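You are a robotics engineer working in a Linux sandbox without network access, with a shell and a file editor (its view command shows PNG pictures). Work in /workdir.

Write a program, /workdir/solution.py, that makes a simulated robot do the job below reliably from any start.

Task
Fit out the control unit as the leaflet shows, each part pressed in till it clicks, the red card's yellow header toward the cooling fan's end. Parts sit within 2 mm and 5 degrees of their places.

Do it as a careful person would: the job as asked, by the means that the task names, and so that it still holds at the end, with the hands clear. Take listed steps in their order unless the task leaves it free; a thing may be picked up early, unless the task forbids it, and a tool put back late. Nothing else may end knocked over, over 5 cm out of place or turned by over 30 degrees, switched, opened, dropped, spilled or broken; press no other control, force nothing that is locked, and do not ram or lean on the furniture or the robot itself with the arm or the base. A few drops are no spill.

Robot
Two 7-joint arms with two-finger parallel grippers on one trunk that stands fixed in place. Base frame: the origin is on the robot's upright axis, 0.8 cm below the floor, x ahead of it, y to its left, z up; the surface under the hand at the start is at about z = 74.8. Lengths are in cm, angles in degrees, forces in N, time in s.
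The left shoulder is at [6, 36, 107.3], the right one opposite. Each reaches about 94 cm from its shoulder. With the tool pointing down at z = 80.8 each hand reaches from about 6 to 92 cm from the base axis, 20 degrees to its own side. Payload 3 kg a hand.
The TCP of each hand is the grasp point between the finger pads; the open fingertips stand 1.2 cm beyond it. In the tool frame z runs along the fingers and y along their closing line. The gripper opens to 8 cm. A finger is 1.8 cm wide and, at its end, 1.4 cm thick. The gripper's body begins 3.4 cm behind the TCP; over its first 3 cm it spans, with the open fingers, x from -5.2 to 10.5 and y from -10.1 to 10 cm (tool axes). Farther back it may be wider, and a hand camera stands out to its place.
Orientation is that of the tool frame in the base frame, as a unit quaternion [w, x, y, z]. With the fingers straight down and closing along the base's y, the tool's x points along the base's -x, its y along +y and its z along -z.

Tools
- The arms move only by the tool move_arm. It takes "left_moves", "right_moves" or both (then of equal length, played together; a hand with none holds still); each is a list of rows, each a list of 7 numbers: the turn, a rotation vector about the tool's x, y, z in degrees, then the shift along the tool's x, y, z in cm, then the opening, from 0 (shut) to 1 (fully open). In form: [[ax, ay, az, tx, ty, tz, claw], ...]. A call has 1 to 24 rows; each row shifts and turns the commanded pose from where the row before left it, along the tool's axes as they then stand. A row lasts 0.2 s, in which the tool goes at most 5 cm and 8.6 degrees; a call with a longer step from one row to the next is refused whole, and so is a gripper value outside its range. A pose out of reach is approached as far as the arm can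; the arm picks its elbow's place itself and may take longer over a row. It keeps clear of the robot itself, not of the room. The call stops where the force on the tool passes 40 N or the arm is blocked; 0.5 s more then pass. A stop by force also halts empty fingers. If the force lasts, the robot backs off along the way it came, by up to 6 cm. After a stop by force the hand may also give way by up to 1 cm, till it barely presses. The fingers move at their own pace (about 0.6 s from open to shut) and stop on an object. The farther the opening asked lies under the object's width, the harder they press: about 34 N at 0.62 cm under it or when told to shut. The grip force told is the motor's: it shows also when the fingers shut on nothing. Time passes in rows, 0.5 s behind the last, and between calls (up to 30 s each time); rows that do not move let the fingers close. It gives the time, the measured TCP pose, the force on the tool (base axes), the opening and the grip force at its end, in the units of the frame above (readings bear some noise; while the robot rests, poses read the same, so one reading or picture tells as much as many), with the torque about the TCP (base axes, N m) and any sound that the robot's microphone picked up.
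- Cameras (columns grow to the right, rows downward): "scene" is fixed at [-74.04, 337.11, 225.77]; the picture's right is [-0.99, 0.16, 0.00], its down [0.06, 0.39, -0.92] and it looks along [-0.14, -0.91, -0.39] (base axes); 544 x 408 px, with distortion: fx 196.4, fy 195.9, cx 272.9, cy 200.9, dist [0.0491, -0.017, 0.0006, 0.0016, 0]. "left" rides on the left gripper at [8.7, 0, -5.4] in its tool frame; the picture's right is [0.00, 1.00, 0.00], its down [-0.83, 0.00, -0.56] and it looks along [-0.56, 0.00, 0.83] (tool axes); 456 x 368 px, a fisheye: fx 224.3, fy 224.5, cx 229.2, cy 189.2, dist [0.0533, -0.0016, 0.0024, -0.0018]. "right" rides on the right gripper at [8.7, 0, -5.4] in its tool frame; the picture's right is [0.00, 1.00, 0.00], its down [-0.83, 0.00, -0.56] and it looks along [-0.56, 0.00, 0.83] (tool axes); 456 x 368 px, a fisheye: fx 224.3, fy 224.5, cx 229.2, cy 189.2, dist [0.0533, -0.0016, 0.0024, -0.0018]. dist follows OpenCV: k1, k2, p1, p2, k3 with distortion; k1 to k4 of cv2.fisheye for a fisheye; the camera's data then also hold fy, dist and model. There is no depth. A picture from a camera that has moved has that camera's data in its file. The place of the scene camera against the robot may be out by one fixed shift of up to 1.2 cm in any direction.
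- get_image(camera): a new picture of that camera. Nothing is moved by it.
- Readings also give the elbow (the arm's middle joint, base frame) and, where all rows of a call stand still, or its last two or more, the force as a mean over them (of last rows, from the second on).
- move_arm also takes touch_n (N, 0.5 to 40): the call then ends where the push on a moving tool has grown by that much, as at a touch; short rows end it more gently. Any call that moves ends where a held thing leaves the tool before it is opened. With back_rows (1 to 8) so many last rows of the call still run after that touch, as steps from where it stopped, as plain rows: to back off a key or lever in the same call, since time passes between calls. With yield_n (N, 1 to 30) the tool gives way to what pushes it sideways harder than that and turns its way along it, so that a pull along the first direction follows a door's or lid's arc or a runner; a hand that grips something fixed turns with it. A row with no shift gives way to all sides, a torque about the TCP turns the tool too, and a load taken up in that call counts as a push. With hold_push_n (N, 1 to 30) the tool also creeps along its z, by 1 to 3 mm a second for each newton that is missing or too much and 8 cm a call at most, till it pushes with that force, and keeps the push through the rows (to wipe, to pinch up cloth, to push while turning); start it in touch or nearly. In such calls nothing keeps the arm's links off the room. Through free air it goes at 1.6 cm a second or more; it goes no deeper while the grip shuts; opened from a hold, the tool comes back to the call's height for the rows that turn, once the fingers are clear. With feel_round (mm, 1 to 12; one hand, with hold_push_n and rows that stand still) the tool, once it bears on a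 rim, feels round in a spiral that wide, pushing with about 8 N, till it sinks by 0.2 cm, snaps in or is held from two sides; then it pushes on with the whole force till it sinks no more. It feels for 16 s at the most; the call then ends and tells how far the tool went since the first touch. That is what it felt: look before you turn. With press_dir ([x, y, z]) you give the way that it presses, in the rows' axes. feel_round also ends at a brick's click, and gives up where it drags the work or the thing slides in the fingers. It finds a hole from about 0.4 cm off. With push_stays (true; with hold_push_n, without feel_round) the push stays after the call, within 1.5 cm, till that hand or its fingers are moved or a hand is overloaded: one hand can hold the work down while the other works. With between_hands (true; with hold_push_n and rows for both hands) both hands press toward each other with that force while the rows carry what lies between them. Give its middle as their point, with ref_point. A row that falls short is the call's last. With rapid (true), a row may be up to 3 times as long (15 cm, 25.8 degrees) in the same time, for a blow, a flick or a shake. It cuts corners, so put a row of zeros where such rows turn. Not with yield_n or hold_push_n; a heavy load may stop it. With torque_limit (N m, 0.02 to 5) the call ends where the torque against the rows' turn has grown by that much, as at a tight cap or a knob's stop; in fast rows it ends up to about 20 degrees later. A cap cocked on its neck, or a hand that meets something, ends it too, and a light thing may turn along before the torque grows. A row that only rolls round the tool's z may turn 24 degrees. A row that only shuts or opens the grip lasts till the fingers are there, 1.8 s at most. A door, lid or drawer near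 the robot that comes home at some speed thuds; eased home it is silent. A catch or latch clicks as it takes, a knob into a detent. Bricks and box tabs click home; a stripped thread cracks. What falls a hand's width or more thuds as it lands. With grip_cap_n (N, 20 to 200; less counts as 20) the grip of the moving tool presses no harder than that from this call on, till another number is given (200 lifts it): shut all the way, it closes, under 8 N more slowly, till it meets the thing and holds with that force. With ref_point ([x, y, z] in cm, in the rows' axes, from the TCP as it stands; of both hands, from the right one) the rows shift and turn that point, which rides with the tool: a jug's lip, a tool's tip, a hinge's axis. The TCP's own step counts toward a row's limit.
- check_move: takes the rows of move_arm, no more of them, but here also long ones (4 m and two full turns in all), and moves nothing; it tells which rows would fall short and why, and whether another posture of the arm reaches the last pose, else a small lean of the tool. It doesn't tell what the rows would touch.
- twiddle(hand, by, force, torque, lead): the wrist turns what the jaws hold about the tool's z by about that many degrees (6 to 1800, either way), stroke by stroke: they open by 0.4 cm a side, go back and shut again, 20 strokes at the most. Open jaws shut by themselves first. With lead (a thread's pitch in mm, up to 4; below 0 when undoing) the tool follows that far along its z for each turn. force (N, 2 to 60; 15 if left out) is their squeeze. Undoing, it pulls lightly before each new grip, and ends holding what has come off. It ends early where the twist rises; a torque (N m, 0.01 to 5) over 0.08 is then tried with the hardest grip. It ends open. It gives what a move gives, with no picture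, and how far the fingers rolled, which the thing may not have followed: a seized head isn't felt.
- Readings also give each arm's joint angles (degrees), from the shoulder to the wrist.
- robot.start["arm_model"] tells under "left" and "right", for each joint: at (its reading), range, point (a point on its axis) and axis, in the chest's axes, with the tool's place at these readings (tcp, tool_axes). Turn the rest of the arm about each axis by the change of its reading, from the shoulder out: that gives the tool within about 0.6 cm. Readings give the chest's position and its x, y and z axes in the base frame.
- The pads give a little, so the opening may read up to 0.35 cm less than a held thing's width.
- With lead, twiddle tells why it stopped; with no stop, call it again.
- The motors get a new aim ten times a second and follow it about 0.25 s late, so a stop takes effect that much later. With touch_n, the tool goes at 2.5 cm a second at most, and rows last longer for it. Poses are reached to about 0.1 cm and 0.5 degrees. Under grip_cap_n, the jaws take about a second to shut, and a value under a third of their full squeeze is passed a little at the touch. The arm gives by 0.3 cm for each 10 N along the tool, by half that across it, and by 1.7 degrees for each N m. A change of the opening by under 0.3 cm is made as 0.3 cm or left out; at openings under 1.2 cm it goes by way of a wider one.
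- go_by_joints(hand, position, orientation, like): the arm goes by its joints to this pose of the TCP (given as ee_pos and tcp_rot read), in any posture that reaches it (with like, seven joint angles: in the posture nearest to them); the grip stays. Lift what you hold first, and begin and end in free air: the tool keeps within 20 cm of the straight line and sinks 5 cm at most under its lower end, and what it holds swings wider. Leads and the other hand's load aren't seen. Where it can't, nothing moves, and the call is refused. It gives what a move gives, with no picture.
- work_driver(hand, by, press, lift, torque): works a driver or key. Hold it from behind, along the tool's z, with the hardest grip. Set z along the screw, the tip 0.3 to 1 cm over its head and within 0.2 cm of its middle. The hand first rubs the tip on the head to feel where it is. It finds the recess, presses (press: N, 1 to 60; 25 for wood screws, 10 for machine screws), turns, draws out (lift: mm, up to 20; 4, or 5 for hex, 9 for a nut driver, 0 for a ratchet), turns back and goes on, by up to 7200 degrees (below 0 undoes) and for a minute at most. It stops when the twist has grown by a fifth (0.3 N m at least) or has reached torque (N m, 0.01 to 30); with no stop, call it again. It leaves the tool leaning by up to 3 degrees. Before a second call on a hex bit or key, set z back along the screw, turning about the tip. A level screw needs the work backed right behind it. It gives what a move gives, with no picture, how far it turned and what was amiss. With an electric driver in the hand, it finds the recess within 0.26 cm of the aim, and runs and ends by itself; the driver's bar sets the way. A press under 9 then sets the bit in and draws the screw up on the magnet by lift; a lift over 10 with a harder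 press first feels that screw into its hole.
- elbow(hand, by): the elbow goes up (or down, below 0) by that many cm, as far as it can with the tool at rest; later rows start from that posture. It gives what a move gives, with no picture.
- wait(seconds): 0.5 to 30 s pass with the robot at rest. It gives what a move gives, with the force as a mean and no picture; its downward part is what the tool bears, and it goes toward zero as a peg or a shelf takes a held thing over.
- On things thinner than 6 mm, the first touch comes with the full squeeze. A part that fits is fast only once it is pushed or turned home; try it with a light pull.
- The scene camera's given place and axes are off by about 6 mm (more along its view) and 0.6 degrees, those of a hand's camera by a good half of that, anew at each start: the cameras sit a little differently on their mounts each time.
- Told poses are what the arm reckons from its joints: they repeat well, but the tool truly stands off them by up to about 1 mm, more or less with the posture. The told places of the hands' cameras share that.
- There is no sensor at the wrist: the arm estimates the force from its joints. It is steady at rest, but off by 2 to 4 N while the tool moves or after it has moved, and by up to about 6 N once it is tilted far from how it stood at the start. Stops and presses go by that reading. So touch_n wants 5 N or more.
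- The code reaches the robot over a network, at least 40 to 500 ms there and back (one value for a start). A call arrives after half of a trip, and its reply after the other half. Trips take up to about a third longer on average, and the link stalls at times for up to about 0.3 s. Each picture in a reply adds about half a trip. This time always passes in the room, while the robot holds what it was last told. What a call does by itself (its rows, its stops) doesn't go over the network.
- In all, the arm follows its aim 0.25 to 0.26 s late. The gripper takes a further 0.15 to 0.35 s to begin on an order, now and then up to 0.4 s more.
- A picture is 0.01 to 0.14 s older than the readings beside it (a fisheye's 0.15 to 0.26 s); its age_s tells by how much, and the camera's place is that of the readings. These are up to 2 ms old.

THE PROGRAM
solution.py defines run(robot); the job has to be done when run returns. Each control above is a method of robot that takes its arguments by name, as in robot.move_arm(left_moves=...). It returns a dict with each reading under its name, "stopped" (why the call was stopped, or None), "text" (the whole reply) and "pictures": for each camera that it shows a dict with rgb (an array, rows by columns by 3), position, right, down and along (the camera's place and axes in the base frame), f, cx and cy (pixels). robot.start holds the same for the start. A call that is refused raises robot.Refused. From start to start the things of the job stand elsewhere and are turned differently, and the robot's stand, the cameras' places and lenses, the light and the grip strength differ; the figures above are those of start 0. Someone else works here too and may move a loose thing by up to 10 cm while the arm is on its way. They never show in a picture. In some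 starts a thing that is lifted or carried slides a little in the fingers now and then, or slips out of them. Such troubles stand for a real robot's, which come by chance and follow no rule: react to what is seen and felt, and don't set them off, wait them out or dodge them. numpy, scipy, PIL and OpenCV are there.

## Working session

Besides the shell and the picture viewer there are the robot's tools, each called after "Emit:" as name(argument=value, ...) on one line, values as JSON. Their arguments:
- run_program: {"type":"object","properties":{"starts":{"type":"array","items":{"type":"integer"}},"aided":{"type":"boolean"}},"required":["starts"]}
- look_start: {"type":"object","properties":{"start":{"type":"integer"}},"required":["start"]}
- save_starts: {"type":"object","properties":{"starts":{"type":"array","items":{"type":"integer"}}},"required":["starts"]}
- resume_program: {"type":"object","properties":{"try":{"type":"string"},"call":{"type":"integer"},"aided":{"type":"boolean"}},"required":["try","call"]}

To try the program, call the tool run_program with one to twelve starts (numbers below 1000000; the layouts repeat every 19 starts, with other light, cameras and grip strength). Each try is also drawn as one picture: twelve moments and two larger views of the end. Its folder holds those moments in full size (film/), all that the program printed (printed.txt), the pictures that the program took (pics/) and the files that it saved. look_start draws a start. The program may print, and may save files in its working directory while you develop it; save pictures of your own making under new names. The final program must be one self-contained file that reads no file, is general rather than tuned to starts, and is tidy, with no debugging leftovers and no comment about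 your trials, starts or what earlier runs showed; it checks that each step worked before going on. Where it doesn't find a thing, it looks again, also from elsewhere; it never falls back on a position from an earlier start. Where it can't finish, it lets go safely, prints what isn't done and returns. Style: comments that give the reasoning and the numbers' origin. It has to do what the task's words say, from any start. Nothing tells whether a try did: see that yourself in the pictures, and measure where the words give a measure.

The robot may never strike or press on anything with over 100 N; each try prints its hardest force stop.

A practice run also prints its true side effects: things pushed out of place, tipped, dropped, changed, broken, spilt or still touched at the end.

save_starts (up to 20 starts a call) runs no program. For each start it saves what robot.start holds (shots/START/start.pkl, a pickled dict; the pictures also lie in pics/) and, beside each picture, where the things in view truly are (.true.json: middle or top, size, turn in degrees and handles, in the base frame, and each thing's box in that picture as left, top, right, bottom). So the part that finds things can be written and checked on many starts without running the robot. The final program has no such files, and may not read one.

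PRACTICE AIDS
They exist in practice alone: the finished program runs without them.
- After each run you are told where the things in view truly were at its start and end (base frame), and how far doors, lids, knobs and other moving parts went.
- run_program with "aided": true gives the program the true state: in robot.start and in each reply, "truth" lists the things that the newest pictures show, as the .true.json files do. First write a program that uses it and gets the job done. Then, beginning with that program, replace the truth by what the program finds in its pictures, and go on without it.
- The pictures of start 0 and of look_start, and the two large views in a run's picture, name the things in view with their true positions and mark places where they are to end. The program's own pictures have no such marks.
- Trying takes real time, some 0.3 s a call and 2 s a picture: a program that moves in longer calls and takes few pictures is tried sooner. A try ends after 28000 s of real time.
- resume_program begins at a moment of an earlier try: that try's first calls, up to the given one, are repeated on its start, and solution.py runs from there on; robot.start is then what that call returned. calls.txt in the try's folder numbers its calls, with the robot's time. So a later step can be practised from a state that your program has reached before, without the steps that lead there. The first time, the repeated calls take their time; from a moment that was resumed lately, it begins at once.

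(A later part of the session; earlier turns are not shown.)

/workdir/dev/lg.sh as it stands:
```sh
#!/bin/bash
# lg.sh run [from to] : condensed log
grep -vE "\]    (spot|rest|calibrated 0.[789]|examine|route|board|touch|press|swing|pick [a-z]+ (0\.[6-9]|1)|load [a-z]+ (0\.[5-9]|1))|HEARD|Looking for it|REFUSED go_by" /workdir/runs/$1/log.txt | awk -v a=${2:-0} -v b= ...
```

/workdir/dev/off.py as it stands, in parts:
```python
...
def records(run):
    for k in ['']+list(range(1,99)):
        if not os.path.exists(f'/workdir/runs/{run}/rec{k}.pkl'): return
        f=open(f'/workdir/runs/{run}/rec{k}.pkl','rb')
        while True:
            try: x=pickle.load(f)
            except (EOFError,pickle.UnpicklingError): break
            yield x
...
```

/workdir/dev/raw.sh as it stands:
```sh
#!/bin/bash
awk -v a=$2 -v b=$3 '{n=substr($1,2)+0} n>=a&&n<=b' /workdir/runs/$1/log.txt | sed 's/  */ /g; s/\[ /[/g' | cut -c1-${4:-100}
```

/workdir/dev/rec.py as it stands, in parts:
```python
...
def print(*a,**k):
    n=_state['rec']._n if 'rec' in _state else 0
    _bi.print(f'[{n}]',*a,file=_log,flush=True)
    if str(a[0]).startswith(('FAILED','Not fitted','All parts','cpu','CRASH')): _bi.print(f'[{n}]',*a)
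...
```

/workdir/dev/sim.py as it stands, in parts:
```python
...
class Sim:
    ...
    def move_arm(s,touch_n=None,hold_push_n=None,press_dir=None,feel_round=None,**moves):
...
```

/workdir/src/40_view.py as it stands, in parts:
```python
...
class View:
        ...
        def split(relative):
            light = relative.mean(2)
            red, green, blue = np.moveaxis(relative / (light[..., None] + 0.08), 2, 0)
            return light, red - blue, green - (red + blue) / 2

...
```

Emit:
run_program(starts=[234,235,236,237,238,239,240,241])

```text
start 234: the program ran to its end; ended at 1568 s after 675 calls; force stops 0; side effects: none; picture: runs/042_start234/film.png
truly, at the start (base frame, cm): control chassis middle [58.3, 1.9, 75.7], turned -99.0 degrees; plug-in relay middle [62.6, 39.7, 74.7], turned 114.0 degrees; plug-in relay middle [65.8, 24.9, 74.7], turned -99.0 degrees; plug-in relay middle [72.3, 20.2, 74.7], turned -97.0 degrees; cartridge fuse middle [78.6, 34.9, 74.2], turned -166.0 degrees; cartridge fuse middle [59.1, 28.4, 74.2], turned 82.0 degrees; cartridge fuse middle [40.3, 16.4, 74.2], turned 21.0 degrees; three-way terminal block middle [66.5, 32.1, 74.4], turned 14.0 degrees; five-way terminal block middle [42.2, -15.2, 74.4], turned -82.0 degrees; two-way terminal block middle [45.5, 38.1, 74.4], turned 139.0 degrees; four-way terminal block middle [50.1, 25.5, 74.4], turned 127.0 degrees; encoder module middle [60.3, -18.5, 74.4], turned -138.0 degrees; cooling fan middle [55.7, -31.9, 74.4], turned -165.0 degrees; board pillar middle [48.9, -17.2, 74.2], turned 61.0 degrees; board pillar middle [36.9, -26.8, 74.2], turned 78.0 degrees; board pillar middle [45.4, 16.0, 74.2], turned -123.0 degrees
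truly, at the end (base frame, cm): control chassis middle [58.3, 1.9, 75.7], turned -99.0 degrees; plug-in relay middle [66.5, 13.1, 77.4], turned 81.0 degrees; plug-in relay middle [65.8, 8.5, 77.3], turned 81.0 degrees; plug-in relay middle [65.1, 3.9, 77.4], turned 81.0 degrees; cartridge fuse middle [60.3, 14.6, 76.8], turned 81.0 degrees; cartridge fuse middle [59.7, 11.1, 76.8], turned 81.0 degrees; cartridge fuse middle [59.2, 7.5, 76.8], turned -97.0 degrees; three-way terminal block middle [53.1, 14.2, 76.7], turned -99.0 degrees; five-way terminal block middle [52.0, 7.0, 76.7], turned 81.0 degrees; two-way terminal block middle [50.9, -0.1, 76.7], turned -99.0 degrees; four-way terminal block middle [49.8, -7.3, 76.7], turned -99.0 degrees; encoder module middle [64.3, -1.2, 77.5], turned -99.0 degrees; cooling fan middle [62.9, -9.3, 78.2], turned 171.0 degrees; board pillar middle [56.2, 1.1, 76.9], turned 168.0 degrees; board pillar middle [58.3, -8.6, 76.9], turned 172.0 degrees; board pillar middle [54.8, -8.1, 76.9], turned 170.0 degrees
[675] All parts are fitted.
[675] cpu 132 time 1568.3

start 235: the program ran to its end; ended at 1934 s after 800 calls; force stops 0; side effects: none; picture: runs/042_start235/film.png
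truly, at the start (base frame, cm): control chassis middle [56.1, -1.8, 75.2], turned -96.0 degrees; plug-in relay middle [53.8, 26.1, 74.2], turned -174.0 degrees; plug-in relay middle [50.8, 42.0, 74.2], turned -39.0 degrees; plug-in relay middle [55.6, 32.5, 74.2], turned 29.0 degrees; cartridge fuse middle [73.6, 20.2, 73.7], turned -118.0 degrees; cartridge fuse middle [72.1, 43.8, 73.7], turned 5.0 degrees; cartridge fuse middle [41.5, 27.0, 73.7], turned 75.0 degrees; three-way terminal block middle [62.8, 38.6, 73.9], turned -153.0 degrees; five-way terminal block middle [39.7, -11.2, 73.9], turned 35.0 degrees; two-way terminal block middle [65.0, 21.0, 73.9], turned 15.0 degrees; four-way terminal block middle [32.7, -9.0, 73.9], turned -96.0 degrees; encoder module middle [64.5, -31.7, 73.9], turned 63.0 degrees; cooling fan middle [71.6, -24.8, 73.9], turned -102.0 degrees; board pillar middle [45.7, 15.7, 73.8], turned 95.0 degrees; board pillar middle [47.9, 20.5, 73.8], turned 170.0 degrees; board pillar middle [53.6, -38.3, 73.8], turned 148.0 degrees
truly, at the end (base frame, cm): control chassis middle [56.1, -1.8, 75.2], turned -96.0 degrees; plug-in relay middle [63.5, 9.4, 76.8], turned 84.0 degrees; plug-in relay middle [63.0, 5.0, 76.8], turned 84.0 degrees; plug-in relay middle [62.5, 0.5, 76.8], turned 84.0 degrees; cartridge fuse middle [57.4, 10.6, 76.3], turned -96.0 degrees; cartridge fuse middle [57.0, 7.2, 76.2], turned 84.0 degrees; cartridge fuse middle [56.6, 3.7, 76.3], turned -97.0 degrees; three-way terminal block middle [50.5, 9.9, 76.2], turned 84.0 degrees; five-way terminal block middle [49.7, 2.9, 76.2], turned -96.0 degrees; two-way terminal block middle [49.0, -4.1, 76.2], turned -96.0 degrees; four-way terminal block middle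 [48.2, -11.0, 76.2], turned 84.0 degrees; encoder module middle [62.0, -4.4, 77.0], turned -97.0 degrees; cooling fan middle [61.0, -12.4, 77.6], turned 84.0 degrees; board pillar middle [53.1, -11.6, 76.3], turned 132.0 degrees; board pillar middle [56.5, -11.9, 76.3], turned 174.0 degrees; logic card middle [55.3, -7.3, 78.0], turned -96.0 degrees
[800] All parts are fitted.
[800] cpu 155 time 1933.6

start 236: the program ran to its end; ended at 1619 s after 683 calls; force stops 0; side effects: none; picture: runs/042_start236/film.png
truly, at the start (base frame, cm): control chassis middle [53.7, 18.0, 76.3], turned -80.0 degrees; plug-in relay middle [45.9, 41.2, 75.4], turned -150.0 degrees; plug-in relay middle [42.4, 47.9, 75.4], turned -44.0 degrees; plug-in relay middle [37.2, 37.3, 75.4], turned -68.0 degrees; cartridge fuse middle [71.3, 48.5, 74.9], turned -32.0 degrees; cartridge fuse middle [53.2, 52.2, 74.9], turned 31.0 degrees; cartridge fuse middle [65.9, 58.1, 74.9], turned -4.0 degrees; three-way terminal block middle [38.9, 15.6, 75.1], turned -47.0 degrees; five-way terminal block middle [33.0, 30.0, 75.1], turned 75.0 degrees; two-way terminal block middle [55.1, 37.9, 75.1], turned 72.0 degrees; four-way terminal block middle [43.9, 55.2, 75.1], turned 57.0 degrees; encoder module middle [62.0, -22.0, 75.1], turned 81.0 degrees; cooling fan middle [69.3, 11.8, 75.1], turned 131.0 degrees; board pillar middle [42.1, -1.9, 74.9], turned 60.0 degrees; board pillar middle [35.4, 1.4, 74.9], turned 2.0 degrees; board pillar middle [46.4, -12.5, 74.9], turned -123.0 degrees
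truly, at the end (base frame, cm): control chassis middle [53.6, 18.0, 76.3], turned -80.0 degrees; plug-in relay middle [57.6, 30.7, 77.9], turned 101.0 degrees; cartridge fuse middle [51.5, 30.2, 77.4], turned 101.0 degrees; cartridge fuse middle [52.1, 26.7, 77.4], turned 100.0 degrees; cartridge fuse middle [52.7, 23.3, 77.4], turned 100.0 degrees; three-way terminal block middle [45.2, 27.5, 77.3], turned -80.0 degrees; five-way terminal block middle [46.4, 20.7, 77.3], turned -80.0 degrees; two-way terminal block middle [47.6, 13.9, 77.3], turned -80.0 degrees; four-way terminal block middle [48.8, 7.2, 77.3], turned 100.0 degrees; encoder module middle [59.9, 17.1, 78.1], turned -80.0 degrees; cooling fan middle [61.2, 9.4, 78.7], turned -80.0 degrees; board pillar middle [55.3, 17.3, 77.4], turned -171.0 degrees; board pillar middle [56.8, 8.6, 77.4], turned -169.0 degrees; board pillar middle [53.5, 8.0, 77.4], turned 161.0 degrees; board pillar middle [52.0, 16.7, 77.4], turned 161.0 degrees; logic card middle [54.4, 12.7, 79.1], turned -80.0 degrees
[683] All parts are fitted.
[683] cpu 124 time 1619.2

start 237: the program ran to its end; ended at 1939 s after 851 calls; force stops 0; side effects: none; picture: runs/042_start237/film.png
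truly, at the start (base frame, cm): control chassis middle [59.7, -4.3, 76.9], turned 81.0 degrees; plug-in relay middle [82.1, 23.4, 76.0], turned 144.0 degrees; plug-in relay middle [73.1, 34.6, 76.0], turned 3.0 degrees; plug-in relay middle [74.9, 14.9, 76.0], turned 167.0 degrees; cartridge fuse middle [41.9, 17.7, 75.6], turned 137.0 degrees; cartridge fuse middle [39.4, 12.7, 75.6], turned -68.0 degrees; cartridge fuse middle [67.0, 18.6, 75.6], turned 32.0 degrees; three-way terminal block middle [47.4, -0.9, 75.7], turned -170.0 degrees; five-way terminal block middle [38.9, -5.6, 75.7], turned -164.0 degrees; two-way terminal block middle [58.4, 30.8, 75.7], turned 78.0 degrees; four-way terminal block middle [61.5, 20.4, 75.7], turned 101.0 degrees; encoder module middle [43.1, -21.8, 75.7], turned -2.0 degrees; cooling fan middle [33.1, -27.5, 75.7], turned -100.0 degrees; board pillar middle [37.4, -16.5, 75.6], turned -3.0 degrees; board pillar middle [48.9, -24.8, 75.6], turned 91.0 degrees; board pillar middle [69.3, -42.1, 75.6], turned -63.0 degrees
truly, at the end (base frame, cm): control chassis middle [59.6, -4.3, 76.9], turned 81.0 degrees; plug-in relay middle [52.2, -14.4, 78.4], turned -99.0 degrees; plug-in relay middle [52.7, -10.4, 78.4], turned 81.0 degrees; plug-in relay middle [53.4, -6.1, 78.4], turned 82.0 degrees; cartridge fuse middle [57.8, -15.9, 77.9], turned 81.0 degrees; cartridge fuse middle [58.3, -12.6, 77.9], turned 81.0 degrees; cartridge fuse middle [58.8, -9.4, 77.9], turned 81.0 degrees; three-way terminal block middle [64.3, -15.5, 77.8], turned 81.0 degrees; five-way terminal block middle [65.3, -9.0, 77.8], turned -99.0 degrees; two-way terminal block middle [66.4, -2.5, 77.8], turned 81.0 degrees; four-way terminal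 block middle [67.4, 4.0, 77.8], turned -99.0 degrees; encoder module middle [54.2, -1.5, 78.6], turned 80.0 degrees; cooling fan middle [55.5, 5.9, 79.1], turned -9.0 degrees; board pillar middle [62.8, 4.7, 78.0], turned -50.0 degrees; board pillar middle [61.5, -3.6, 78.0], turned -64.0 degrees; board pillar middle [58.4, -3.1, 78.0], turned -9.0 degrees
[851] All parts are fitted.
[851] cpu 160 time 1938.9

start 238: the program ran to its end; ended at 2118 s after 941 calls; force stops 0; side effects: none; picture: runs/042_start238/film.png
truly, at the start (base frame, cm): control chassis middle [68.4, 14.2, 75.2], turned -89.0 degrees; plug-in relay middle [86.9, 31.8, 74.2], turned -14.0 degrees; plug-in relay middle [75.9, 33.0, 74.2], turned 88.0 degrees; plug-in relay middle [62.9, 60.4, 74.2], turned 11.0 degrees; cartridge fuse middle [82.7, 9.3, 73.8], turned -94.0 degrees; cartridge fuse middle [72.8, 40.9, 73.8], turned 58.0 degrees; cartridge fuse middle [52.2, 46.7, 73.8], turned -77.0 degrees; three-way terminal block middle [50.0, 17.8, 74.0], turned 5.0 degrees; five-way terminal block middle [48.1, -0.7, 74.0], turned -82.0 degrees; two-way terminal block middle [65.5, 37.4, 74.0], turned 39.0 degrees; four-way terminal block middle [54.9, 18.4, 74.0], turned -160.0 degrees; encoder module middle [89.9, -22.9, 74.0], turned 90.0 degrees; cooling fan middle [77.8, -12.9, 74.0], turned 76.0 degrees; board pillar middle [49.7, 30.0, 73.8], turned -37.0 degrees; board pillar middle [55.0, 12.9, 73.8], turned 116.0 degrees; board pillar middle [47.9, 10.5, 73.8], turned 98.0 degrees
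truly, at the end (base frame, cm): control chassis middle [68.2, 14.1, 75.2], turned -89.0 degrees; plug-in relay middle [73.9, 25.8, 76.7], turned 91.0 degrees; plug-in relay middle [74.0, 21.4, 76.7], turned 91.0 degrees; plug-in relay middle [74.1, 17.1, 76.7], turned 91.0 degrees; cartridge fuse middle [68.0, 26.1, 76.2], turned -89.0 degrees; cartridge fuse middle [68.0, 22.8, 76.2], turned 92.0 degrees; cartridge fuse middle [68.1, 19.4, 76.2], turned 91.0 degrees; three-way terminal block middle [61.5, 24.5, 76.1], turned -89.0 degrees; five-way terminal block middle [61.6, 17.8, 76.1], turned 91.0 degrees; two-way terminal block middle [61.7, 11.1, 76.1], turned -89.0 degrees; four-way terminal block middle [61.9, 4.4, 76.1], turned 91.0 degrees; encoder module middle [74.2, 12.3, 76.9], turned -90.0 degrees; cooling fan middle [74.2, 4.7, 77.5], turned -89.0 degrees; board pillar middle [69.7, 13.2, 76.3], turned 3.0 degrees; board pillar middle [69.9, 4.6, 76.3], turned -179.0 degrees; board pillar middle [66.6, 4.5, 76.3], turned 151.0 degrees
[941] All parts are fitted.
[941] cpu 207 time 2117.5

start 239: the program ran to its end; ended at 1845 s after 863 calls; force stops 0; side effects: none; picture: runs/042_start239/film.png
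truly, at the start (base frame, cm): control chassis middle [59.5, -2.6, 75.8], turned -71.0 degrees; plug-in relay middle [62.4, 30.9, 74.7], turned 40.0 degrees; plug-in relay middle [60.2, 46.7, 74.7], turned 129.0 degrees; plug-in relay middle [63.1, 24.3, 74.7], turned 172.0 degrees; cartridge fuse middle [38.9, 1.8, 74.2], turned 136.0 degrees; cartridge fuse middle [40.8, 14.7, 74.2], turned 107.0 degrees; cartridge fuse middle [39.8, 35.8, 74.2], turned 98.0 degrees; three-way terminal block middle [68.7, 30.5, 74.4], turned 81.0 degrees; five-way terminal block middle [37.0, 8.0, 74.4], turned -103.0 degrees; two-way terminal block middle [43.1, 28.9, 74.4], turned 22.0 degrees; four-way terminal block middle [51.1, 27.3, 74.4], turned -29.0 degrees; encoder module middle [53.9, -35.3, 74.4], turned -14.0 degrees; cooling fan middle [38.2, -14.0, 74.5], turned 16.0 degrees; board pillar middle [46.0, 34.0, 74.3], turned -81.0 degrees; board pillar middle [34.7, -4.0, 74.3], turned -35.0 degrees; board pillar middle [41.7, 21.2, 74.3], turned 132.0 degrees
truly, at the end (base frame, cm): control chassis middle [59.5, -2.6, 75.8], turned -71.0 degrees; plug-in relay middle [64.7, 2.5, 77.5], turned -70.0 degrees; plug-in relay middle [63.0, 7.1, 77.5], turned 110.0 degrees; plug-in relay middle [61.5, 11.6, 77.5], turned 109.0 degrees; cartridge fuse middle [55.1, 9.9, 76.9], turned 110.0 degrees; cartridge fuse middle [56.3, 6.4, 76.9], turned -71.0 degrees; cartridge fuse middle [57.6, 2.9, 76.9], turned 109.0 degrees; three-way terminal block middle [48.8, 6.0, 76.8], turned -71.0 degrees; five-way terminal block middle [51.2, -1.0, 76.8], turned 109.0 degrees; two-way terminal block middle [53.7, -8.1, 76.8], turned -71.0 degrees; four-way terminal block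 middle [56.2, -15.1, 76.8], turned 109.0 degrees; encoder module middle [66.4, -2.5, 77.7], turned -71.0 degrees; cooling fan middle [69.0, -10.6, 78.3], turned -71.0 degrees; board pillar middle [57.9, -4.3, 77.0], turned 169.0 degrees; board pillar middle [61.1, -13.4, 77.0], turned 169.0 degrees; board pillar middle [64.5, -12.2, 77.0], turned -161.0 degrees
[863] All parts are fitted.
[863] cpu 150 time 1845.4

start 240: the program ran to its end; ended at 1640 s after 684 calls; force stops 0; side effects: none; picture: runs/042_start240/film.png
truly, at the start (base frame, cm): control chassis middle [62.7, 0.3, 76.2], turned 111.0 degrees; plug-in relay middle [63.8, 40.3, 75.2], turned -90.0 degrees; plug-in relay middle [54.9, 20.7, 75.2], turned 155.0 degrees; plug-in relay middle [43.3, 24.6, 75.2], turned -147.0 degrees; cartridge fuse middle [42.9, 29.8, 74.8], turned 169.0 degrees; cartridge fuse middle [84.7, 28.7, 74.8], turned 13.0 degrees; cartridge fuse middle [44.0, 17.0, 74.8], turned 92.0 degrees; three-way terminal block middle [58.0, 31.8, 75.0], turned 25.0 degrees; five-way terminal block middle [42.9, -8.2, 75.0], turned 153.0 degrees; two-way terminal block middle [54.0, 30.1, 75.0], turned 0.0 degrees; four-way terminal block middle [68.9, 23.6, 75.0], turned 16.0 degrees; encoder module middle [71.2, -19.7, 75.0], turned -95.0 degrees; cooling fan middle [47.6, -35.6, 75.0], turned -77.0 degrees; board pillar middle [39.8, -28.2, 74.8], turned 5.0 degrees; board pillar middle [42.0, 5.7, 74.8], turned -120.0 degrees; board pillar middle [49.0, -24.3, 74.8], turned -91.0 degrees
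truly, at the end (base frame, cm): control chassis middle [62.6, 0.2, 76.2], turned 111.0 degrees; plug-in relay middle [61.1, -12.9, 77.7], turned 111.0 degrees; plug-in relay middle [59.6, -8.8, 77.8], turned 111.0 degrees; plug-in relay middle [58.0, -4.7, 77.8], turned -69.0 degrees; cartridge fuse middle [66.9, -11.2, 77.3], turned -69.0 degrees; cartridge fuse middle [65.7, -8.0, 77.3], turned 112.0 degrees; cartridge fuse middle [64.5, -4.8, 77.3], turned 111.0 degrees; three-way terminal block middle [72.6, -7.5, 77.2], turned 111.0 degrees; five-way terminal block middle [70.2, -1.1, 77.2], turned 111.0 degrees; two-way terminal block middle [67.8, 5.3, 77.2], turned 111.0 degrees; four-way terminal block middle [65.3, 11.7, 77.2], turned 111.0 degrees; encoder module middle [56.2, -0.1, 78.0], turned -69.0 degrees; cooling fan middle [53.7, 7.2, 78.5], turned 21.0 degrees; board pillar middle [64.0, 1.8, 77.3], turned -10.0 degrees; board pillar middle [60.9, 10.0, 77.3], turned -9.0 degrees; board pillar middle [57.8, 8.8, 77.3], turned 21.0 degrees
[684] All parts are fitted.
[684] cpu 131 time 1640.1

start 241: the program ran to its end; ended at 2524 s after 1055 calls; force stops 0; side effects: none; picture: runs/042_start241/film.png
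truly, at the start (base frame, cm): control chassis middle [54.7, 12.8, 76.5], turned -78.0 degrees; plug-in relay middle [40.2, 34.0, 75.5], turned -112.0 degrees; plug-in relay middle [37.6, 26.9, 75.5], turned -16.0 degrees; plug-in relay middle [69.0, 21.8, 75.5], turned 170.0 degrees; cartridge fuse middle [52.8, 43.7, 75.0], turned -43.0 degrees; cartridge fuse middle [53.6, 32.4, 75.0], turned -161.0 degrees; cartridge fuse middle [31.0, 20.7, 75.0], turned -58.0 degrees; three-way terminal block middle [64.9, 33.8, 75.1], turned -113.0 degrees; five-way terminal block middle [41.6, -1.4, 75.1], turned 19.0 degrees; two-way terminal block middle [42.7, 9.7, 75.1], turned -47.0 degrees; four-way terminal block middle [57.6, 37.0, 75.1], turned 81.0 degrees; encoder module middle [54.3, -6.4, 75.1], turned -118.0 degrees; cooling fan middle [62.3, -23.8, 75.2], turned 142.0 degrees; board pillar middle [49.1, -13.3, 75.0], turned -54.0 degrees; board pillar middle [32.0, 15.5, 75.0], turned 152.0 degrees; board pillar middle [34.7, 6.3, 75.0], turned -11.0 degrees
truly, at the end (base frame, cm): control chassis middle [54.7, 12.8, 76.5], turned -78.0 degrees; plug-in relay middle [60.3, 17.1, 78.2], turned -78.0 degrees; plug-in relay middle [59.3, 21.7, 78.1], turned 102.0 degrees; plug-in relay middle [58.3, 26.2, 78.2], turned 102.0 degrees; cartridge fuse middle [51.9, 25.5, 77.6], turned 102.0 degrees; cartridge fuse middle [52.7, 21.9, 77.6], turned 102.0 degrees; cartridge fuse middle [53.4, 18.3, 77.6], turned -78.0 degrees; three-way terminal block middle [45.3, 22.4, 77.5], turned -77.0 degrees; five-way terminal block middle [46.9, 15.3, 77.5], turned -78.0 degrees; two-way terminal block middle [48.4, 8.2, 77.5], turned -78.0 degrees; four-way terminal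 block middle [49.9, 1.1, 77.5], turned 102.0 degrees; encoder module middle [61.4, 12.0, 78.4], turned 103.0 degrees; cooling fan middle [62.9, 3.9, 79.0], turned -168.0 degrees; board pillar middle [58.4, 2.9, 77.7], turned -147.0 degrees; board pillar middle [56.4, 12.1, 77.7], turned 15.0 degrees; board pillar middle [54.9, 2.2, 77.7], turned 105.0 degrees
[1055] All parts are fitted.
[1055] cpu 214 time 2523.7
```

```bash
cd /workdir && for s in 234 235 236 237 238 239 240 241; do echo "$s: $(dev/lg.sh 042_start$s | sed 's/ok|//g' | cut -c1-600)"; done; sed -n 107,140p dev/sim.py | cut -c1-260
```

```text
234: [675] All parts are fitted.|[675] cpu 132 time 1568.3|
235: [71] pick left 0.0 [0. 0. 0. -0. 0. -0.] 0.0|[71] the orange relay is no longer where it was.|[321] locate yellow fuse [57.5 10.6 76.1] 0.99|[339] located [57.52 10.57 76.98] [0.03 -0. 1. ] 0.8|[507] load left 0.25 0.25 [-0.01 0.01 -0.01] [0. 0. 0.]|[542] load left 0.25 0.25 [0. 0.01 0. ] [0. -0. 0.]|[678] load right 0.23 1.0 [0.04 0.03 0.32] [-0. -0.3 0. ]|[800] All parts are fitted.|[800] cpu 155 time 1933.6|
236: [479] load left 0.25 0.25 [-0. -0. -0.01] [0. -0.3 -0. ]|[683] All parts are fitted.|[683] cpu 124 time 1619.2|
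237: [209] close_on 0.0 3.94|[211] the fingers missed the encoder module.|[353] SLIP|[495] load right 0.4 0.4 [0.1 0. 0.08] [-0. 0.2 -0. ]|[568] load left 0.41 0.41 [0.03 0. 0.03] [-0. 0.1 0. ]|[606] load left 0.39 0.39 [0.03 0. 0.01] [-0. 0.4 -0. ]|[804] SLIP|[851] All parts are fitted.|[851] cpu 160 time 1938.9|
238: [77] SLIP|[346] the cooling fan did not click in.|[388] SLIP|[436] the cooling fan did not click in.|[941] All parts are fitted.|[941] cpu 207 time 2117.5|
239: [86] SLIP|[236] SLIP|[457] load right 0.25 0.25 [-0.02 0. -0.02] [-0. 0.1 0. ]|[749] locate 2-way blk [56.9 -7.7 77. ] 0.82|[769] located [57.13 -7.93 76.25] [-1. -0.07 0.02] 0.78|[863] All parts are fitted.|[863] cpu 150 time 1845.4|
240: [379] load left 0.25 0.25 [-0.02 0. -0.02] [0. 0.1 0. ]|[454] load left 0.35 0.35 [-0.05 -0. -0.1 ] [-0. -0.6 0. ]|[684] All parts are fitted.|[684] cpu 131 time 1640.1|
241: [122] SLIP|[402] SLIP|[540] load right 0.35 0.35 [0.01 -0. -0.02] [-0. -0.8 0. ]|[548] SLIP|[565] locate pillar [56.5 -17.7 76.6] 0.1|[580] locate pillar [55.7 -15.3 76.6] 0.07|[615] load right 0.35 0.35 [-0.03 0.01 -0.08] [0. -0.9 -0. ]|[625] SLIP|[640] locate pillar [49.5 25.5 76.2] 0.09|[655] locate pillar [50.3 21.9 76.2] 0.05|[674] SLIP|[690] locate pillar [69.4 -2. 74.6] 0.21|[709] locate pillar [76.6 -4.4 74.6] 0.11|[1055] All parts are fitted.|[1055] cpu 214 time 2523.7|
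    def move_arm(s,touch_n=None,hold_push_n=None,press_dir=None,feel_round=None,**moves):
        s.tick(); count=len(next(iter(moves.values()))); s.t+=.5+.2*count; assert 0<count<=24
        for i in range(count):
            for name,rows in moves.items():
                a=s.arms[name[:-6]]; row=np.array(rows[i]); assert np.linalg.norm(row[:3])<=8.6 and np.linalg.norm(row[3:6])<=5 and 0<=row[6]<=1
                s.grip(a,8*row[6])
                if hold_push_n and a['held'] and not a['held'][0].seat:
                    p,pose=a['held']
                    for seat in [x for x in SEATS if x.kind is p.kind and all(q.seat is not x for q in s.parts)]:
                        for S in symmetries(p.kind):
                            home=s.board@seated_pose(seat,s.k)@S; d=difference(home,p.pose)
                            if np.hypot(*d[:2])<.4 and d[2]<1.1 and np.hypot(*d[3:5])<6 and abs(d[5])<(16 if p.kind is PILLAR else 6):
                                s.put(a,a['kin'].follow((home@inverse(pose))[None],a['q'])[0][0]); a['aim']=a['pose']; p.pose,p.seat=home,seat; return s.reply(None,'snap')
                if not row[:6].any(): continue
                was=s.contact(a); q0=a['q']; a['aim']=a['aim']@shift(row[3:6])@turn(row[:3])
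                q,ok=a['kin'].follow(a['aim'][None],q0,True,13); s.put(a,q[0]); hit=s.contact(a)
                if hit and not was:
                    q1=a['q']; lo,hi=0,1
                    for _ in range(4):
                        s.put(a,q0+(q1-q0)*(lo+hi)/2); lo,hi=(lo,(lo+hi)/2) if s.contact(a) else ((lo+hi)/2,hi)
                    s.put(a,q0+(q1-q0)*lo)
                    for b in s.arms.values(): b['aim']=b['pose']
                    if not touch_n: s.note('COLLISION',hit,name,a['pose'][:3,3])
                    return s.reply('force')
                if s.due and a['held'] and not a['held'][0].seat and len(s.holders(a['held'][0]))==1 and s.rng.random()<.03:
                    p=a['held'][0]; s.due-=1; a['held'],a['open'],a['aim']=None,0.,a['pose']; s.fall(p,True); s.note('slip',p.kind.name,p.pose[:3,3]); return s.reply('the held thing left the tool')
        for name in moves:
            a=s.arms[name[:-6]]
            if (distance(a['aim'],a['pose'])>(.3,1.2)).any(): a['aim']=a['pose']
        return s.reply()
    def go_by_joints(s,hand,position,orientation,like):
        s.tick(); a=s.arms[hand]; G=shift(position); G[:3,:3]=Rotation.from_quat(np.roll(orientation,-1)).as_matrix(); q,ok=a['kin'].follow(G[None],like)
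        if not ok[0]: raise s.Refused()
        s.put(a,q[0]); a['aim']=G; s.t+=3; return s.reply()
```

```bash
cd /workdir && ls runs/042_start234 && ls runs/042_start234/film | head -20 && grep -h "press {}" runs/042_start2*/log.txt | awk '{print $4}' | sort -n | uniq -c | tr '\n' ' '; grep -c feel_round runs/042_start2*/log.txt
```

```text
calls.txt
film
film.png
log.txt
pics
printed.txt
rec.pkl
solution.py
00_0s.png
01_45s.png
02_98s.png
03_157s.png
04_257s.png
05_353s.png
06_545s.png
07_758s.png
08_939s.png
09_1101s.png
10_1353s.png
11_1568s.png
      1 -0.41       1 -0.37       1 -0.36       1 -0.31       1 -0.28       1 -0.21       1 -0.2       1 -0.19       1 -0.18       2 -0.17       1 -0.15       3 -0.14       2 -0.12       2 -0.1       1 -0.09       3 -0.08       3 -0.07       7 -0.06       5 -0.05      11 -0.04       7 -0.03       8 -0.02      14 -0.01       5 -0.0       3 0.0       9 0.01      17 0.02       6 0.03       6 0.04       8 0.05       1 0.06       3 0.07       2 0.08       1 0.1       1 0.13       1 0.15       1 0.16       1 0.25 runs/042_start234/log.txt:9
runs/042_start235/log.txt:9
runs/042_start236/log.txt:10
runs/042_start237/log.txt:8
runs/042_start238/log.txt:11
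runs/042_start239/log.txt:11
runs/042_start240/log.txt:8
runs/042_start241/log.txt:12
```

```bash
cd /workdir && dev/raw.sh 042_start238 318 500 | grep -v "spot\|   rest" | cut -c1-150; echo; dev/raw.sh 042_start235 268 345 | grep -v "spot\|   rest"| cut -c1-150; echo; dev/raw.sh 042_start239 700 770 | grep -v "spot\|   rest"| cut -c1-150
```

```text
[319] examine cooling fan [1.14 nan] 0.37 1.0
[322] pick right 1.0 [0.03 -0.02 0. 0. 0. 0.03] 0.0
[328] load right 0.94 0.94 [-0.04 0. -0.01] [0. -0.5 -0. ]
[328] route right right True 2.1 719.2
[332] load right 0.88 0.88 [-0.02 0. 0.02] [0. -0.5 -0. ]
[332] board 0.88 [0.02 0. 0.06 0. 0. -0.07]
[335] touch 0.27 0 [-0.04 0.03 -0.27 -0.1 0.13 -0.13]
[336] press {'feel_round': 4} 0.05 0 [-0.07 0.02]
[337] press {} 0.04 0 [-0.06 -0.01] stopped in row 16 
[340] load right 0.92 0.92 [-0.02 -0. 0.01] [-0. -0.3 -0. ]
[340] board 0.87 [0.01 -0.03 0.05 0. 0. -0.07]
[343] touch 0.28 0 [0.01 0.01 -0.28 0.11 -0.05 -0. ]
[344] press {'feel_round': 4} 0.04 0 [-0.07 0.03]
[345] press {} 0.03 0 [-0.06 -0.01] stopped in row 16 
[346] Looking again: the cooling fan did not click in.
[346] route right right False 1.1 765.6
[350] load right 0.94 0.94 [0.02 0. -0.03] [0. 0.7 0. ]
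[375] rest [63.8 -13.9] 0.59 0.56 1.0
[378] examine cooling fan [1.08 nan] 0.35 1.0
[381] examine cooling fan [1.11 nan] 0.4 1.0
[384] pick right 1.0 [-0.02 0.02 0. 0. 0. -0.04] 0.0
[388] STOP stopped in row 4 (right hand): the held thing left the tool; the commanded pose is now th
[390] Looking for it: the cooling fan slipped out of the fingers.
[405] examine cooling fan [1.2 nan] 0.36 1.0
[408] examine cooling fan [1.14 nan] 0.45 1.0
[412] pick right 1.0 [-0.02 0.02 0. 0. 0. -0.2 ] 0.0
[418] load right 0.94 0.94 [-0.01 0. 0.01] [-0. -0.6 -0. ]
[418] route right right True 1.8 889.6
[421] load right 0.91 0.91 [-0.03 -0. 0.03] [-0. -0.6 -0. ]
[421] board 0.89 [-0.01 0.06 0.06 0. 0. -0.05]
[424] touch 0.24 0 [-0.04 -0. -0.24 0.05 -0.08 -0.02]
[425] press {} 0.25 0 [0.01 -0.02] stopped in row 15 
[426] press {'feel_round': 4} 0.01 0 [-0.05 0.05]
[427] press {} 0.01 0 [-0.05 0.01] stopped in row 17 
[430] load right 0.87 0.87 [-0.01 0. -0.02] [0. 0.6 -0. ]
[430] board 0.88 [0. -0. 0.06 0. 0. -0.08]
[433] touch 0.31 0 [0.02 -0. -0.31 -0.16 -0.07 0.33]
[434] press {'feel_round': 4} 0.03 0 [-0.06 -0.03]
[435] press {} 0.02 0 [-0.05 -0.03] stopped in row 16 
[436] Looking again: the cooling fan did not click in.
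[436] route right right False 1.1 940.7
[439] load right 0.94 0.94 [0.03 0. -0.04] [-0. 0.4 0. ]
[464] rest [63.8 -13.8] 0.59 0.82 1.08
[467] examine cooling fan [1.07 nan] 0.3 1.0
[470] examine cooling fan [1.11 nan] 0.34 1.0
[473] pick right 1.0 [0. -0. 0. 0. 0. -0.09] 0.0
[479] load right 0.96 0.96 [-0.03 0. 0. ] [0. -0.3 -0. ]
[479] route right right True 1.7 1016.1
[483] load right 0.91 0.91 [-0.01 -0. 0.01] [0. -0.3 -0. ]
[483] board 0.89 [-0. 0.08 0.06 0. 0. 0.02]
[486] touch 0.23 0 [-0.06 0. -0.24 -0.37 0.19 0.02]
[487] press {} -0.08 1 [-0.05 0. ] stopped in row 20 
[489] The cooling fan is in.
[494] examine yellow fuse [0.19 nan nan nan] 0.24 1.0
[498] examine yellow fuse [0.19 -0. nan nan] 0.45 1.0

[269] The cooling fan is in.
[272] examine yellow fuse [nan nan nan -0.01] 0.34 1.0
[276] examine yellow fuse [nan -0.03 nan -0.01] 0.49 1.0
[279] examine yellow fuse [0.22 -0.03 nan -0.01] 0.68 1.0
[282] pick left 1.0 [0. 0.02 0.02 0.56 0. -0. ] 0.0
[288] load left 1.0 1.0 [-0.04 0. -0.03] [0. 0.6 -0. ]
[288] route left right True 0.7 683.6
[298] route right right True 0.3 715.1
[301] load right 1.0 1.0 [0.02 0.03 0.07] [-0.1 0.3 0. ]
[301] board 0.89 [-0.03 -0.08 0.03 0. 0. -0.14]
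[305] Looking for it: the yellow fuse slipped out of the fingers.
[321] locate yellow fuse [57.5 10.6 76.1] 0.99
[339] located [57.52 10.57 76.98] [0.03 -0. 1. ] 0.8
[342] pick left 0.83 [-0.03 -0.02 0. -0.02 0. -0.53] 0.0

[701] swing right False True [46. 57. 22. 69. -21. 57. -42.] [52. 56. 13. 70. -13. 55. -46.] [0.5 0.
[706] pick right 1.0 [0.01 0. 0.02 0. -0.6 -0. ] 0.0
[712] load right 0.97 0.97 [-0.03 -0.01 -0.01] [-0. 0.5 0. ]
[712] route right left True 1.1 1511.6
[722] swing right False True [-14. -2. -11. 125. -1. 57. -24.] [-12. -1. -12. 125. -0. 56. -24.] [0.
[726] route left left True 0.4 1548.2
[729] load left 0.85 0.85 [-0.02 0.01 -0.03] [-0. -0.4 0. ]
[729] board 0.88 [0. 0.01 0.03 0. 0. 0.15]
[733] Looking for it: the 2-way terminal block slipped out of the fingers.
[749] locate 2-way terminal block [56.9 -7.7 77. ] 0.82
[764] swing left False True [44. 40. -6. 97. -12. 40. -102.] [33. 39. 7. 97. -24. 41. -95.] [0.4 0.3
[769] located [57.13 -7.93 76.25] [-1. -0.07 0.02] 0.78
```

```bash
cd /workdir && cat > dev/t118.py <<'EOF'
exec(open('/workdir/dev/off.py').read())
run=sys.argv[1]; want=set()
for a in sys.argv[2:]:
    x=a.split('-'); want|=set(range(int(x[0]),int(x[-1])+1))
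for i,(n,k,r) in enumerate(records(run)):
    if i>max(want): break
    if i in want and n=='move_arm':
        side=[x for x in k if x.endswith('_moves')][0][:-6]
        print(i,{x:y for x,y in k.items() if x in('touch_n','hold_push_n')},len(k[side+'_moves']),r['time'],r[side+'_ee_pos'],r[side+'_ft_force'],r[side+'_opening'],r[side+'_grasp_force'],r.get('heard'),(r['stopped'] or '')[:260])
EOF
python3 dev/t118.py 042_start238 335-337 343-345 424-427 486-488
```

```text
335 {'touch_n': 6} 11 734.4 [74.31, 4.7, 79.0] [0.0, -1.1, -0.9] 3.75 34.1 None stopped in row 9 (right hand): the force on the tool changed by as much as was asked; the commanded pose now lies on the row's line, as far along as the tool got
336 {'hold_push_n': 15.0} 4 741.3 [74.29, 4.7, 78.78] [2.5, 1.5, -1.1] 3.75 33.6 None stopped in row 4 (right hand): it sank and bears again, or is held from two sides; the commanded pose is now the measured one
337 {'touch_n': 30} 24 745.2 [74.3, 4.73, 78.77] [0.8, 1.5, 1.0] 3.75 33.7 None stopped in row 16 (right hand): the force on the tool changed by as much as was asked; the commanded pose now lies on the row's line, as far along as the tool got
343 {'touch_n': 6} 12 753.6 [74.33, 4.7, 79.01] [-1.6, -0.2, -0.2] 3.75 34.2 None stopped in row 10 (right hand): the force on the tool changed by as much as was asked; the commanded pose now lies on the row's line, as far along as the tool got
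344 {'hold_push_n': 15.0} 4 760.6 [74.26, 4.68, 78.77] [1.1, 0.8, 0.1] 3.75 34.1 None stopped in row 4 (right hand): it sank and bears again, or is held from two sides; the commanded pose is now the measured one
345 {'touch_n': 30} 24 764.5 [74.27, 4.72, 78.76] [-0.8, -0.3, 3.2] 3.75 33.9 None stopped in row 16 (right hand): the force on the tool changed by as much as was asked; the commanded pose now lies on the row's line, as far along as the tool got
424 {'touch_n': 6} 12 902.9 [74.25, 4.69, 79.03] [0.9, -0.8, 0.2] 3.75 33.8 None stopped in row 9 (right hand): the force on the tool changed by as much as was asked; the commanded pose now lies on the row's line, as far along as the tool got
425 {'touch_n': 30} 24 906.7 [74.3, 4.71, 79.04] [0.1, -0.2, -0.4] 3.75 33.9 None stopped in row 15 (right hand): the force on the tool changed by as much as was asked; the commanded pose now lies on the row's line, as far along as the tool got
426 {'hold_push_n': 15.0} 4 914.6 [74.24, 4.64, 78.8] [0.1, -0.2, 0.3] 3.75 33.6 None stopped in row 4 (right hand): it sank and bears again, or is held from two sides; the commanded pose is now the measured one
427 {'touch_n': 30} 24 918.7 [74.24, 4.68, 78.8] [1.4, -1.7, 1.6] 3.75 34.0 None stopped in row 17 (right hand): the force on the tool changed by as much as was asked; the commanded pose now lies on the row's line, as far along as the tool got
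486 {'touch_n': 6} 12 1031.9 [74.2, 4.66, 79.02] [-0.1, 0.2, -2.3] 3.75 33.7 None stopped in row 11 (right hand): the force on the tool changed by as much as was asked; the commanded pose now lies on the row's line, as far along as the tool got
487 {'touch_n': 30} 23 1036.5 [74.21, 4.66, 78.71] [-0.4, -1.7, -1.2] 3.75 34.6 snap stopped in row 20 (right hand): the force on the tool changed by as much as was asked; the commanded pose now lies on the row's line, as far along as the tool got
488 {} 1 1037.8 [74.21, 4.67, 78.71] [0.8, -0.5, -2.1] 4.96 0.1 None 
```

```bash
cd /workdir && cat > solution.py <<'EOF'
def run(robot):
    for n in (30, 33, 36, 39):
        r = robot.move_arm(right_moves=[[0, 0, 0, 0, 0, 0.1, 0]] * 24, touch_n=n)
        print(n, r['right_ee_pos'], r['right_tcp_rot'], r['right_ft_force'], r['right_torque'], r.get('heard'), (r['stopped'] or '')[:110])
        if r.get('heard'): break
    raise SystemError('experiment')
EOF
python3 - <<'EOF'
exec(open('/workdir/dev/off.py').read())
for i,(n,k,r) in enumerate(records('042_start238')):
    if i in (337,427,487): print(i,np.round(k['right_moves'][0],3),r['right_tcp_rot'],r['right_torque'])
    if i>487: break
EOF
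```

```text
337 [ 0.  -0.  -0.  -0.   0.   0.1  0. ] [-0.004, 1.0, 0.009, 0.004] [-0.28, 0.23, 0.01]
427 [-0.   0.  -0.  -0.   0.   0.1  0. ] [-0.004, 1.0, 0.01, 0.003] [0.07, 0.15, 0.04]
487 [-0.  -0.  -0.  -0.  -0.   0.1  0. ] [-0.001, 1.0, 0.008, 0.009] [0.01, 0.16, 0.04]
```

Emit:
resume_program(try="042_start238", call=337, aided=true)

```text
start 238: the program crashed; ended at 753 s after 2 calls; force stops 0; side effects: cu fan is still touched; picture: runs/043_start238/film.png
truly, at the start (base frame, cm): control chassis middle [68.4, 14.2, 75.2], turned -89.0 degrees; plug-in relay middle [86.9, 31.8, 74.2], turned -14.0 degrees; plug-in relay middle [75.9, 33.0, 74.2], turned 88.0 degrees; plug-in relay middle [62.9, 60.4, 74.2], turned 11.0 degrees; cartridge fuse middle [82.7, 9.3, 73.8], turned -94.0 degrees; cartridge fuse middle [72.8, 40.9, 73.8], turned 58.0 degrees; cartridge fuse middle [52.2, 46.7, 73.8], turned -77.0 degrees; three-way terminal block middle [50.0, 17.8, 74.0], turned 5.0 degrees; five-way terminal block middle [48.1, -0.7, 74.0], turned -82.0 degrees; two-way terminal block middle [65.5, 37.4, 74.0], turned 39.0 degrees; four-way terminal block middle [54.9, 18.4, 74.0], turned -160.0 degrees; encoder module middle [89.9, -22.9, 74.0], turned 90.0 degrees; cooling fan middle [77.8, -12.9, 74.0], turned 76.0 degrees; board pillar middle [49.7, 30.0, 73.8], turned -37.0 degrees; board pillar middle [55.0, 12.9, 73.8], turned 116.0 degrees; board pillar middle [47.9, 10.5, 73.8], turned 98.0 degrees
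truly, at the end (base frame, cm): control chassis middle [68.3, 14.2, 75.2], turned -89.0 degrees; plug-in relay middle [74.0, 25.8, 76.7], turned 91.0 degrees; plug-in relay middle [74.1, 21.5, 76.7], turned 91.0 degrees; plug-in relay middle [74.2, 17.1, 76.7], turned 91.0 degrees; cartridge fuse middle [53.8, 3.0, 73.8], turned -90.0 degrees; cartridge fuse middle [72.8, 40.9, 73.8], turned 58.0 degrees; cartridge fuse middle [52.2, 46.7, 73.8], turned -77.0 degrees; three-way terminal block middle [50.0, 17.8, 74.0], turned 5.0 degrees; five-way terminal block middle [48.1, -0.7, 74.0], turned -82.0 degrees; two-way terminal block middle [65.5, 37.4, 74.0], turned 39.0 degrees; four-way terminal block middle [54.9, 18.4, 74.0], turned -160.0 degrees; encoder module middle [74.3, 12.4, 76.9], turned -90.0 degrees; cooling fan middle [74.3, 4.7, 77.5], turned -89.0 degrees; board pillar middle [49.7, 30.0, 73.8], turned -37.0 degrees; board pillar middle [55.0, 12.9, 73.8], turned 116.0 degrees; board pillar middle [47.9, 10.5, 73.8], turned 98.0 degrees
30 [74.35, 4.72, 78.76] [-0.004, 1.0, 0.009, 0.002] [-2.0, -0.1, 4.0] [-0.24, 0.41, 0.05] None stopped in row 16 (right hand): the force on the tool changed by as much as was asked; the commanded pose now 
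33 [74.28, 4.7, 78.64] [-0.003, 1.0, 0.01, 0.003] [-2.2, -1.0, 4.1] [-0.12, 0.33, 0.06] snap stopped in row 17 (right hand): the force on the tool changed by as much as was asked; the commanded pose now 
Traceback (most recent call last):
  File "solution.py", line 6, in run
    raise SystemError('experiment')
SystemError: experiment
```

```bash
cd /workdir && grep -h "press {}" runs/042_start2*/log.txt runs/039_start2*/log.txt | awk '{print $NF}' | sort -n | uniq -c | tr '\n' ' '; echo; cat > dev/t119.py <<'EOF'
import glob,re,collections,sys
res=collections.defaultdict(collections.Counter)
for f in sorted(sum([glob.glob(f'runs/{r}_start*/log.txt') for r in sys.argv[1:]],[])):
    seq=[]
    for line in open(f):
        w=line.split()
        if w[1]=='touch': seq.append('|T'+w[3])
        elif w[1]=='press': seq.append(('P'+w[4]) if w[2]=='{}' else 'F'+w[5])
        elif w[1]=='The' and w[-1]=='in.':
            res[w[-3]][''.join(seq)]+=1; seq=[]
for k,v in res.items(): print(k,dict(v))
EOF
python3 dev/t119.py 039 042
```

```text
      1 10       1 11       2 12       6 13      11 14      32 15      53 16      28 17      32 18      24 19      17 20      16 21       6 22       9 23       5 24 
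relay {'|T0F0P1': 42}
module {'|T0F0P1': 9, '|T0F1P1': 4, '|T0P1': 1}
fan {'|T0F1P1': 6, '|T0P1': 6, '|T0F0P0|T0F0P0|T0P0F0P0|T0F0P0|T0P1': 1, '|T0F0P1': 1}
fuse {'|T0F0P1': 27, '|T0F1P1': 13, '|T0P1': 2}
pillar {'|T0P1': 39, '|T0F0P1': 7, '|T0F1P1': 9}
card {'|T0P1': 13}
block {'|T0P1': 46, '|T0F1P1': 7, '|T0F0P1': 2, '|T0P0F0P0|T0P1': 1}
```

```bash
cd /workdir && cat > solution.py <<'EOF'
def run(robot):
    for n in (40, 40, 34, 40):
        r = robot.move_arm(right_moves=[[0, 0, 0, 0, 0, 0.12, 0]] * 24, touch_n=n)
        print(n, r['right_ee_pos'], r['right_ft_force'], r.get('heard'), (r['stopped'] or '')[:170])
    raise SystemError('experiment')
EOF
grep -B3 -A6 "press {} [-0-9.]* 0" runs/039_start2*/log.txt runs/042_start2{34,35,36,37,39,40,41}/log.txt | cut -c1-140
```

```text
runs/042_start237/log.txt-[692]    load left 0.94 0.94 [0.07 0.01 0.03] [ 0.   0.4 -0. ]
runs/042_start237/log.txt-[692]    board 0.93 [-0.05 -0.04  0.03  0.    0.    0.01]
runs/042_start237/log.txt-[695]    touch 0.12 0 [-0.06  0.05 -0.12  0.13 -0.04  0.28]
runs/042_start237/log.txt:[696]    press {} 0.16 0 [-0.06 -0.02] stopped in row 17 
runs/042_start237/log.txt-[697]    press {'feel_round': 4} 0.16 0 [-0.02 -0.  ]
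runs/042_start237/log.txt:[698]    press {} 0.15 0 [-0.04 -0.01] stopped in row 15 
runs/042_start237/log.txt-[701]    load left 0.64 0.64 [0.   0.01 0.01] [-0.  0.  0.]
runs/042_start237/log.txt-[701]    board 0.92 [0.   0.01 0.06 0.   0.   0.03]
runs/042_start237/log.txt-[704]    touch 0.1 0 [ 0.   -0.03 -0.1  -0.03 -0.36 -0.49]
runs/042_start237/log.txt-[705]    press {} -0.04 1 [-0.03  0.02] stopped in row 18 
runs/042_start237/log.txt-[707] The 3-way terminal block is in.
runs/042_start237/log.txt-[711]    examine 5-way terminal block [-0.73  0.71] 0.35 1.0
```

Emit:
resume_program(try="042_start238", call=337, aided=true)

```text
start 238: the program crashed; ended at 761 s after 4 calls; force stops 3, the hardest at 46 N; side effects: cu fan is still touched; picture: runs/044_start238/film.png
truly, at the start (base frame, cm): control chassis middle [68.4, 14.2, 75.2], turned -89.0 degrees; plug-in relay middle [86.9, 31.8, 74.2], turned -14.0 degrees; plug-in relay middle [75.9, 33.0, 74.2], turned 88.0 degrees; plug-in relay middle [62.9, 60.4, 74.2], turned 11.0 degrees; cartridge fuse middle [82.7, 9.3, 73.8], turned -94.0 degrees; cartridge fuse middle [72.8, 40.9, 73.8], turned 58.0 degrees; cartridge fuse middle [52.2, 46.7, 73.8], turned -77.0 degrees; three-way terminal block middle [50.0, 17.8, 74.0], turned 5.0 degrees; five-way terminal block middle [48.1, -0.7, 74.0], turned -82.0 degrees; two-way terminal block middle [65.5, 37.4, 74.0], turned 39.0 degrees; four-way terminal block middle [54.9, 18.4, 74.0], turned -160.0 degrees; encoder module middle [89.9, -22.9, 74.0], turned 90.0 degrees; cooling fan middle [77.8, -12.9, 74.0], turned 76.0 degrees; board pillar middle [49.7, 30.0, 73.8], turned -37.0 degrees; board pillar middle [55.0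, 12.9, 73.8], turned 116.0 degrees; board pillar middle [47.9, 10.5, 73.8], turned 98.0 degrees
truly, at the end (base frame, cm): control chassis middle [68.3, 14.2, 75.2], turned -89.0 degrees; plug-in relay middle [74.0, 25.8, 76.7], turned 91.0 degrees; plug-in relay middle [74.1, 21.5, 76.7], turned 91.0 degrees; plug-in relay middle [74.2, 17.1, 76.7], turned 91.0 degrees; cartridge fuse middle [53.8, 3.0, 73.8], turned -90.0 degrees; cartridge fuse middle [72.8, 40.9, 73.8], turned 58.0 degrees; cartridge fuse middle [52.2, 46.7, 73.8], turned -77.0 degrees; three-way terminal block middle [50.0, 17.8, 74.0], turned 5.0 degrees; five-way terminal block middle [48.1, -0.7, 74.0], turned -82.0 degrees; two-way terminal block middle [65.5, 37.4, 74.0], turned 39.0 degrees; four-way terminal block middle [54.9, 18.4, 74.0], turned -160.0 degrees; encoder module middle [74.3, 12.3, 76.9], turned -90.0 degrees; cooling fan middle [74.3, 4.7, 77.5], turned -89.0 degrees; board pillar middle [49.7, 30.0, 73.8], turned -37.0 degrees; board pillar middle [55.0, 12.9, 73.8], turned 116.0 degrees; board pillar middle [47.9, 10.5, 73.8], turned 98.0 degrees
40 [74.29, 4.7, 78.64] [-2.0, 0.2, -1.3] snap stopped in row 17 (right hand): the force on the tool passed its limit at 44 N (the readings are from after the stop); the commanded pose is now the measured one
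40 [74.29, 4.7, 78.62] [-7.5, -3.6, 2.0] None stopped in row 20 (right hand): the force on the tool passed its limit at 46 N (the readings are from after the stop); the commanded pose is now the measured one
34 [74.3, 4.7, 78.62] [-5.0, -2.1, 2.2] None stopped in row 12 (right hand): the force on the tool changed by as much as was asked; the commanded pose now lies on the row's line, as far along as the tool got
40 [74.3, 4.7, 78.62] [-6.2, -2.7, 3.2] None stopped in row 15 (right hand): the force on the tool passed its limit at 42 N (the readings are from after the stop); the commanded pose is now the measured one
Traceback (most recent call last):
  File "solution.py", line 5, in run
    raise SystemError('experiment')
SystemError: experiment
```

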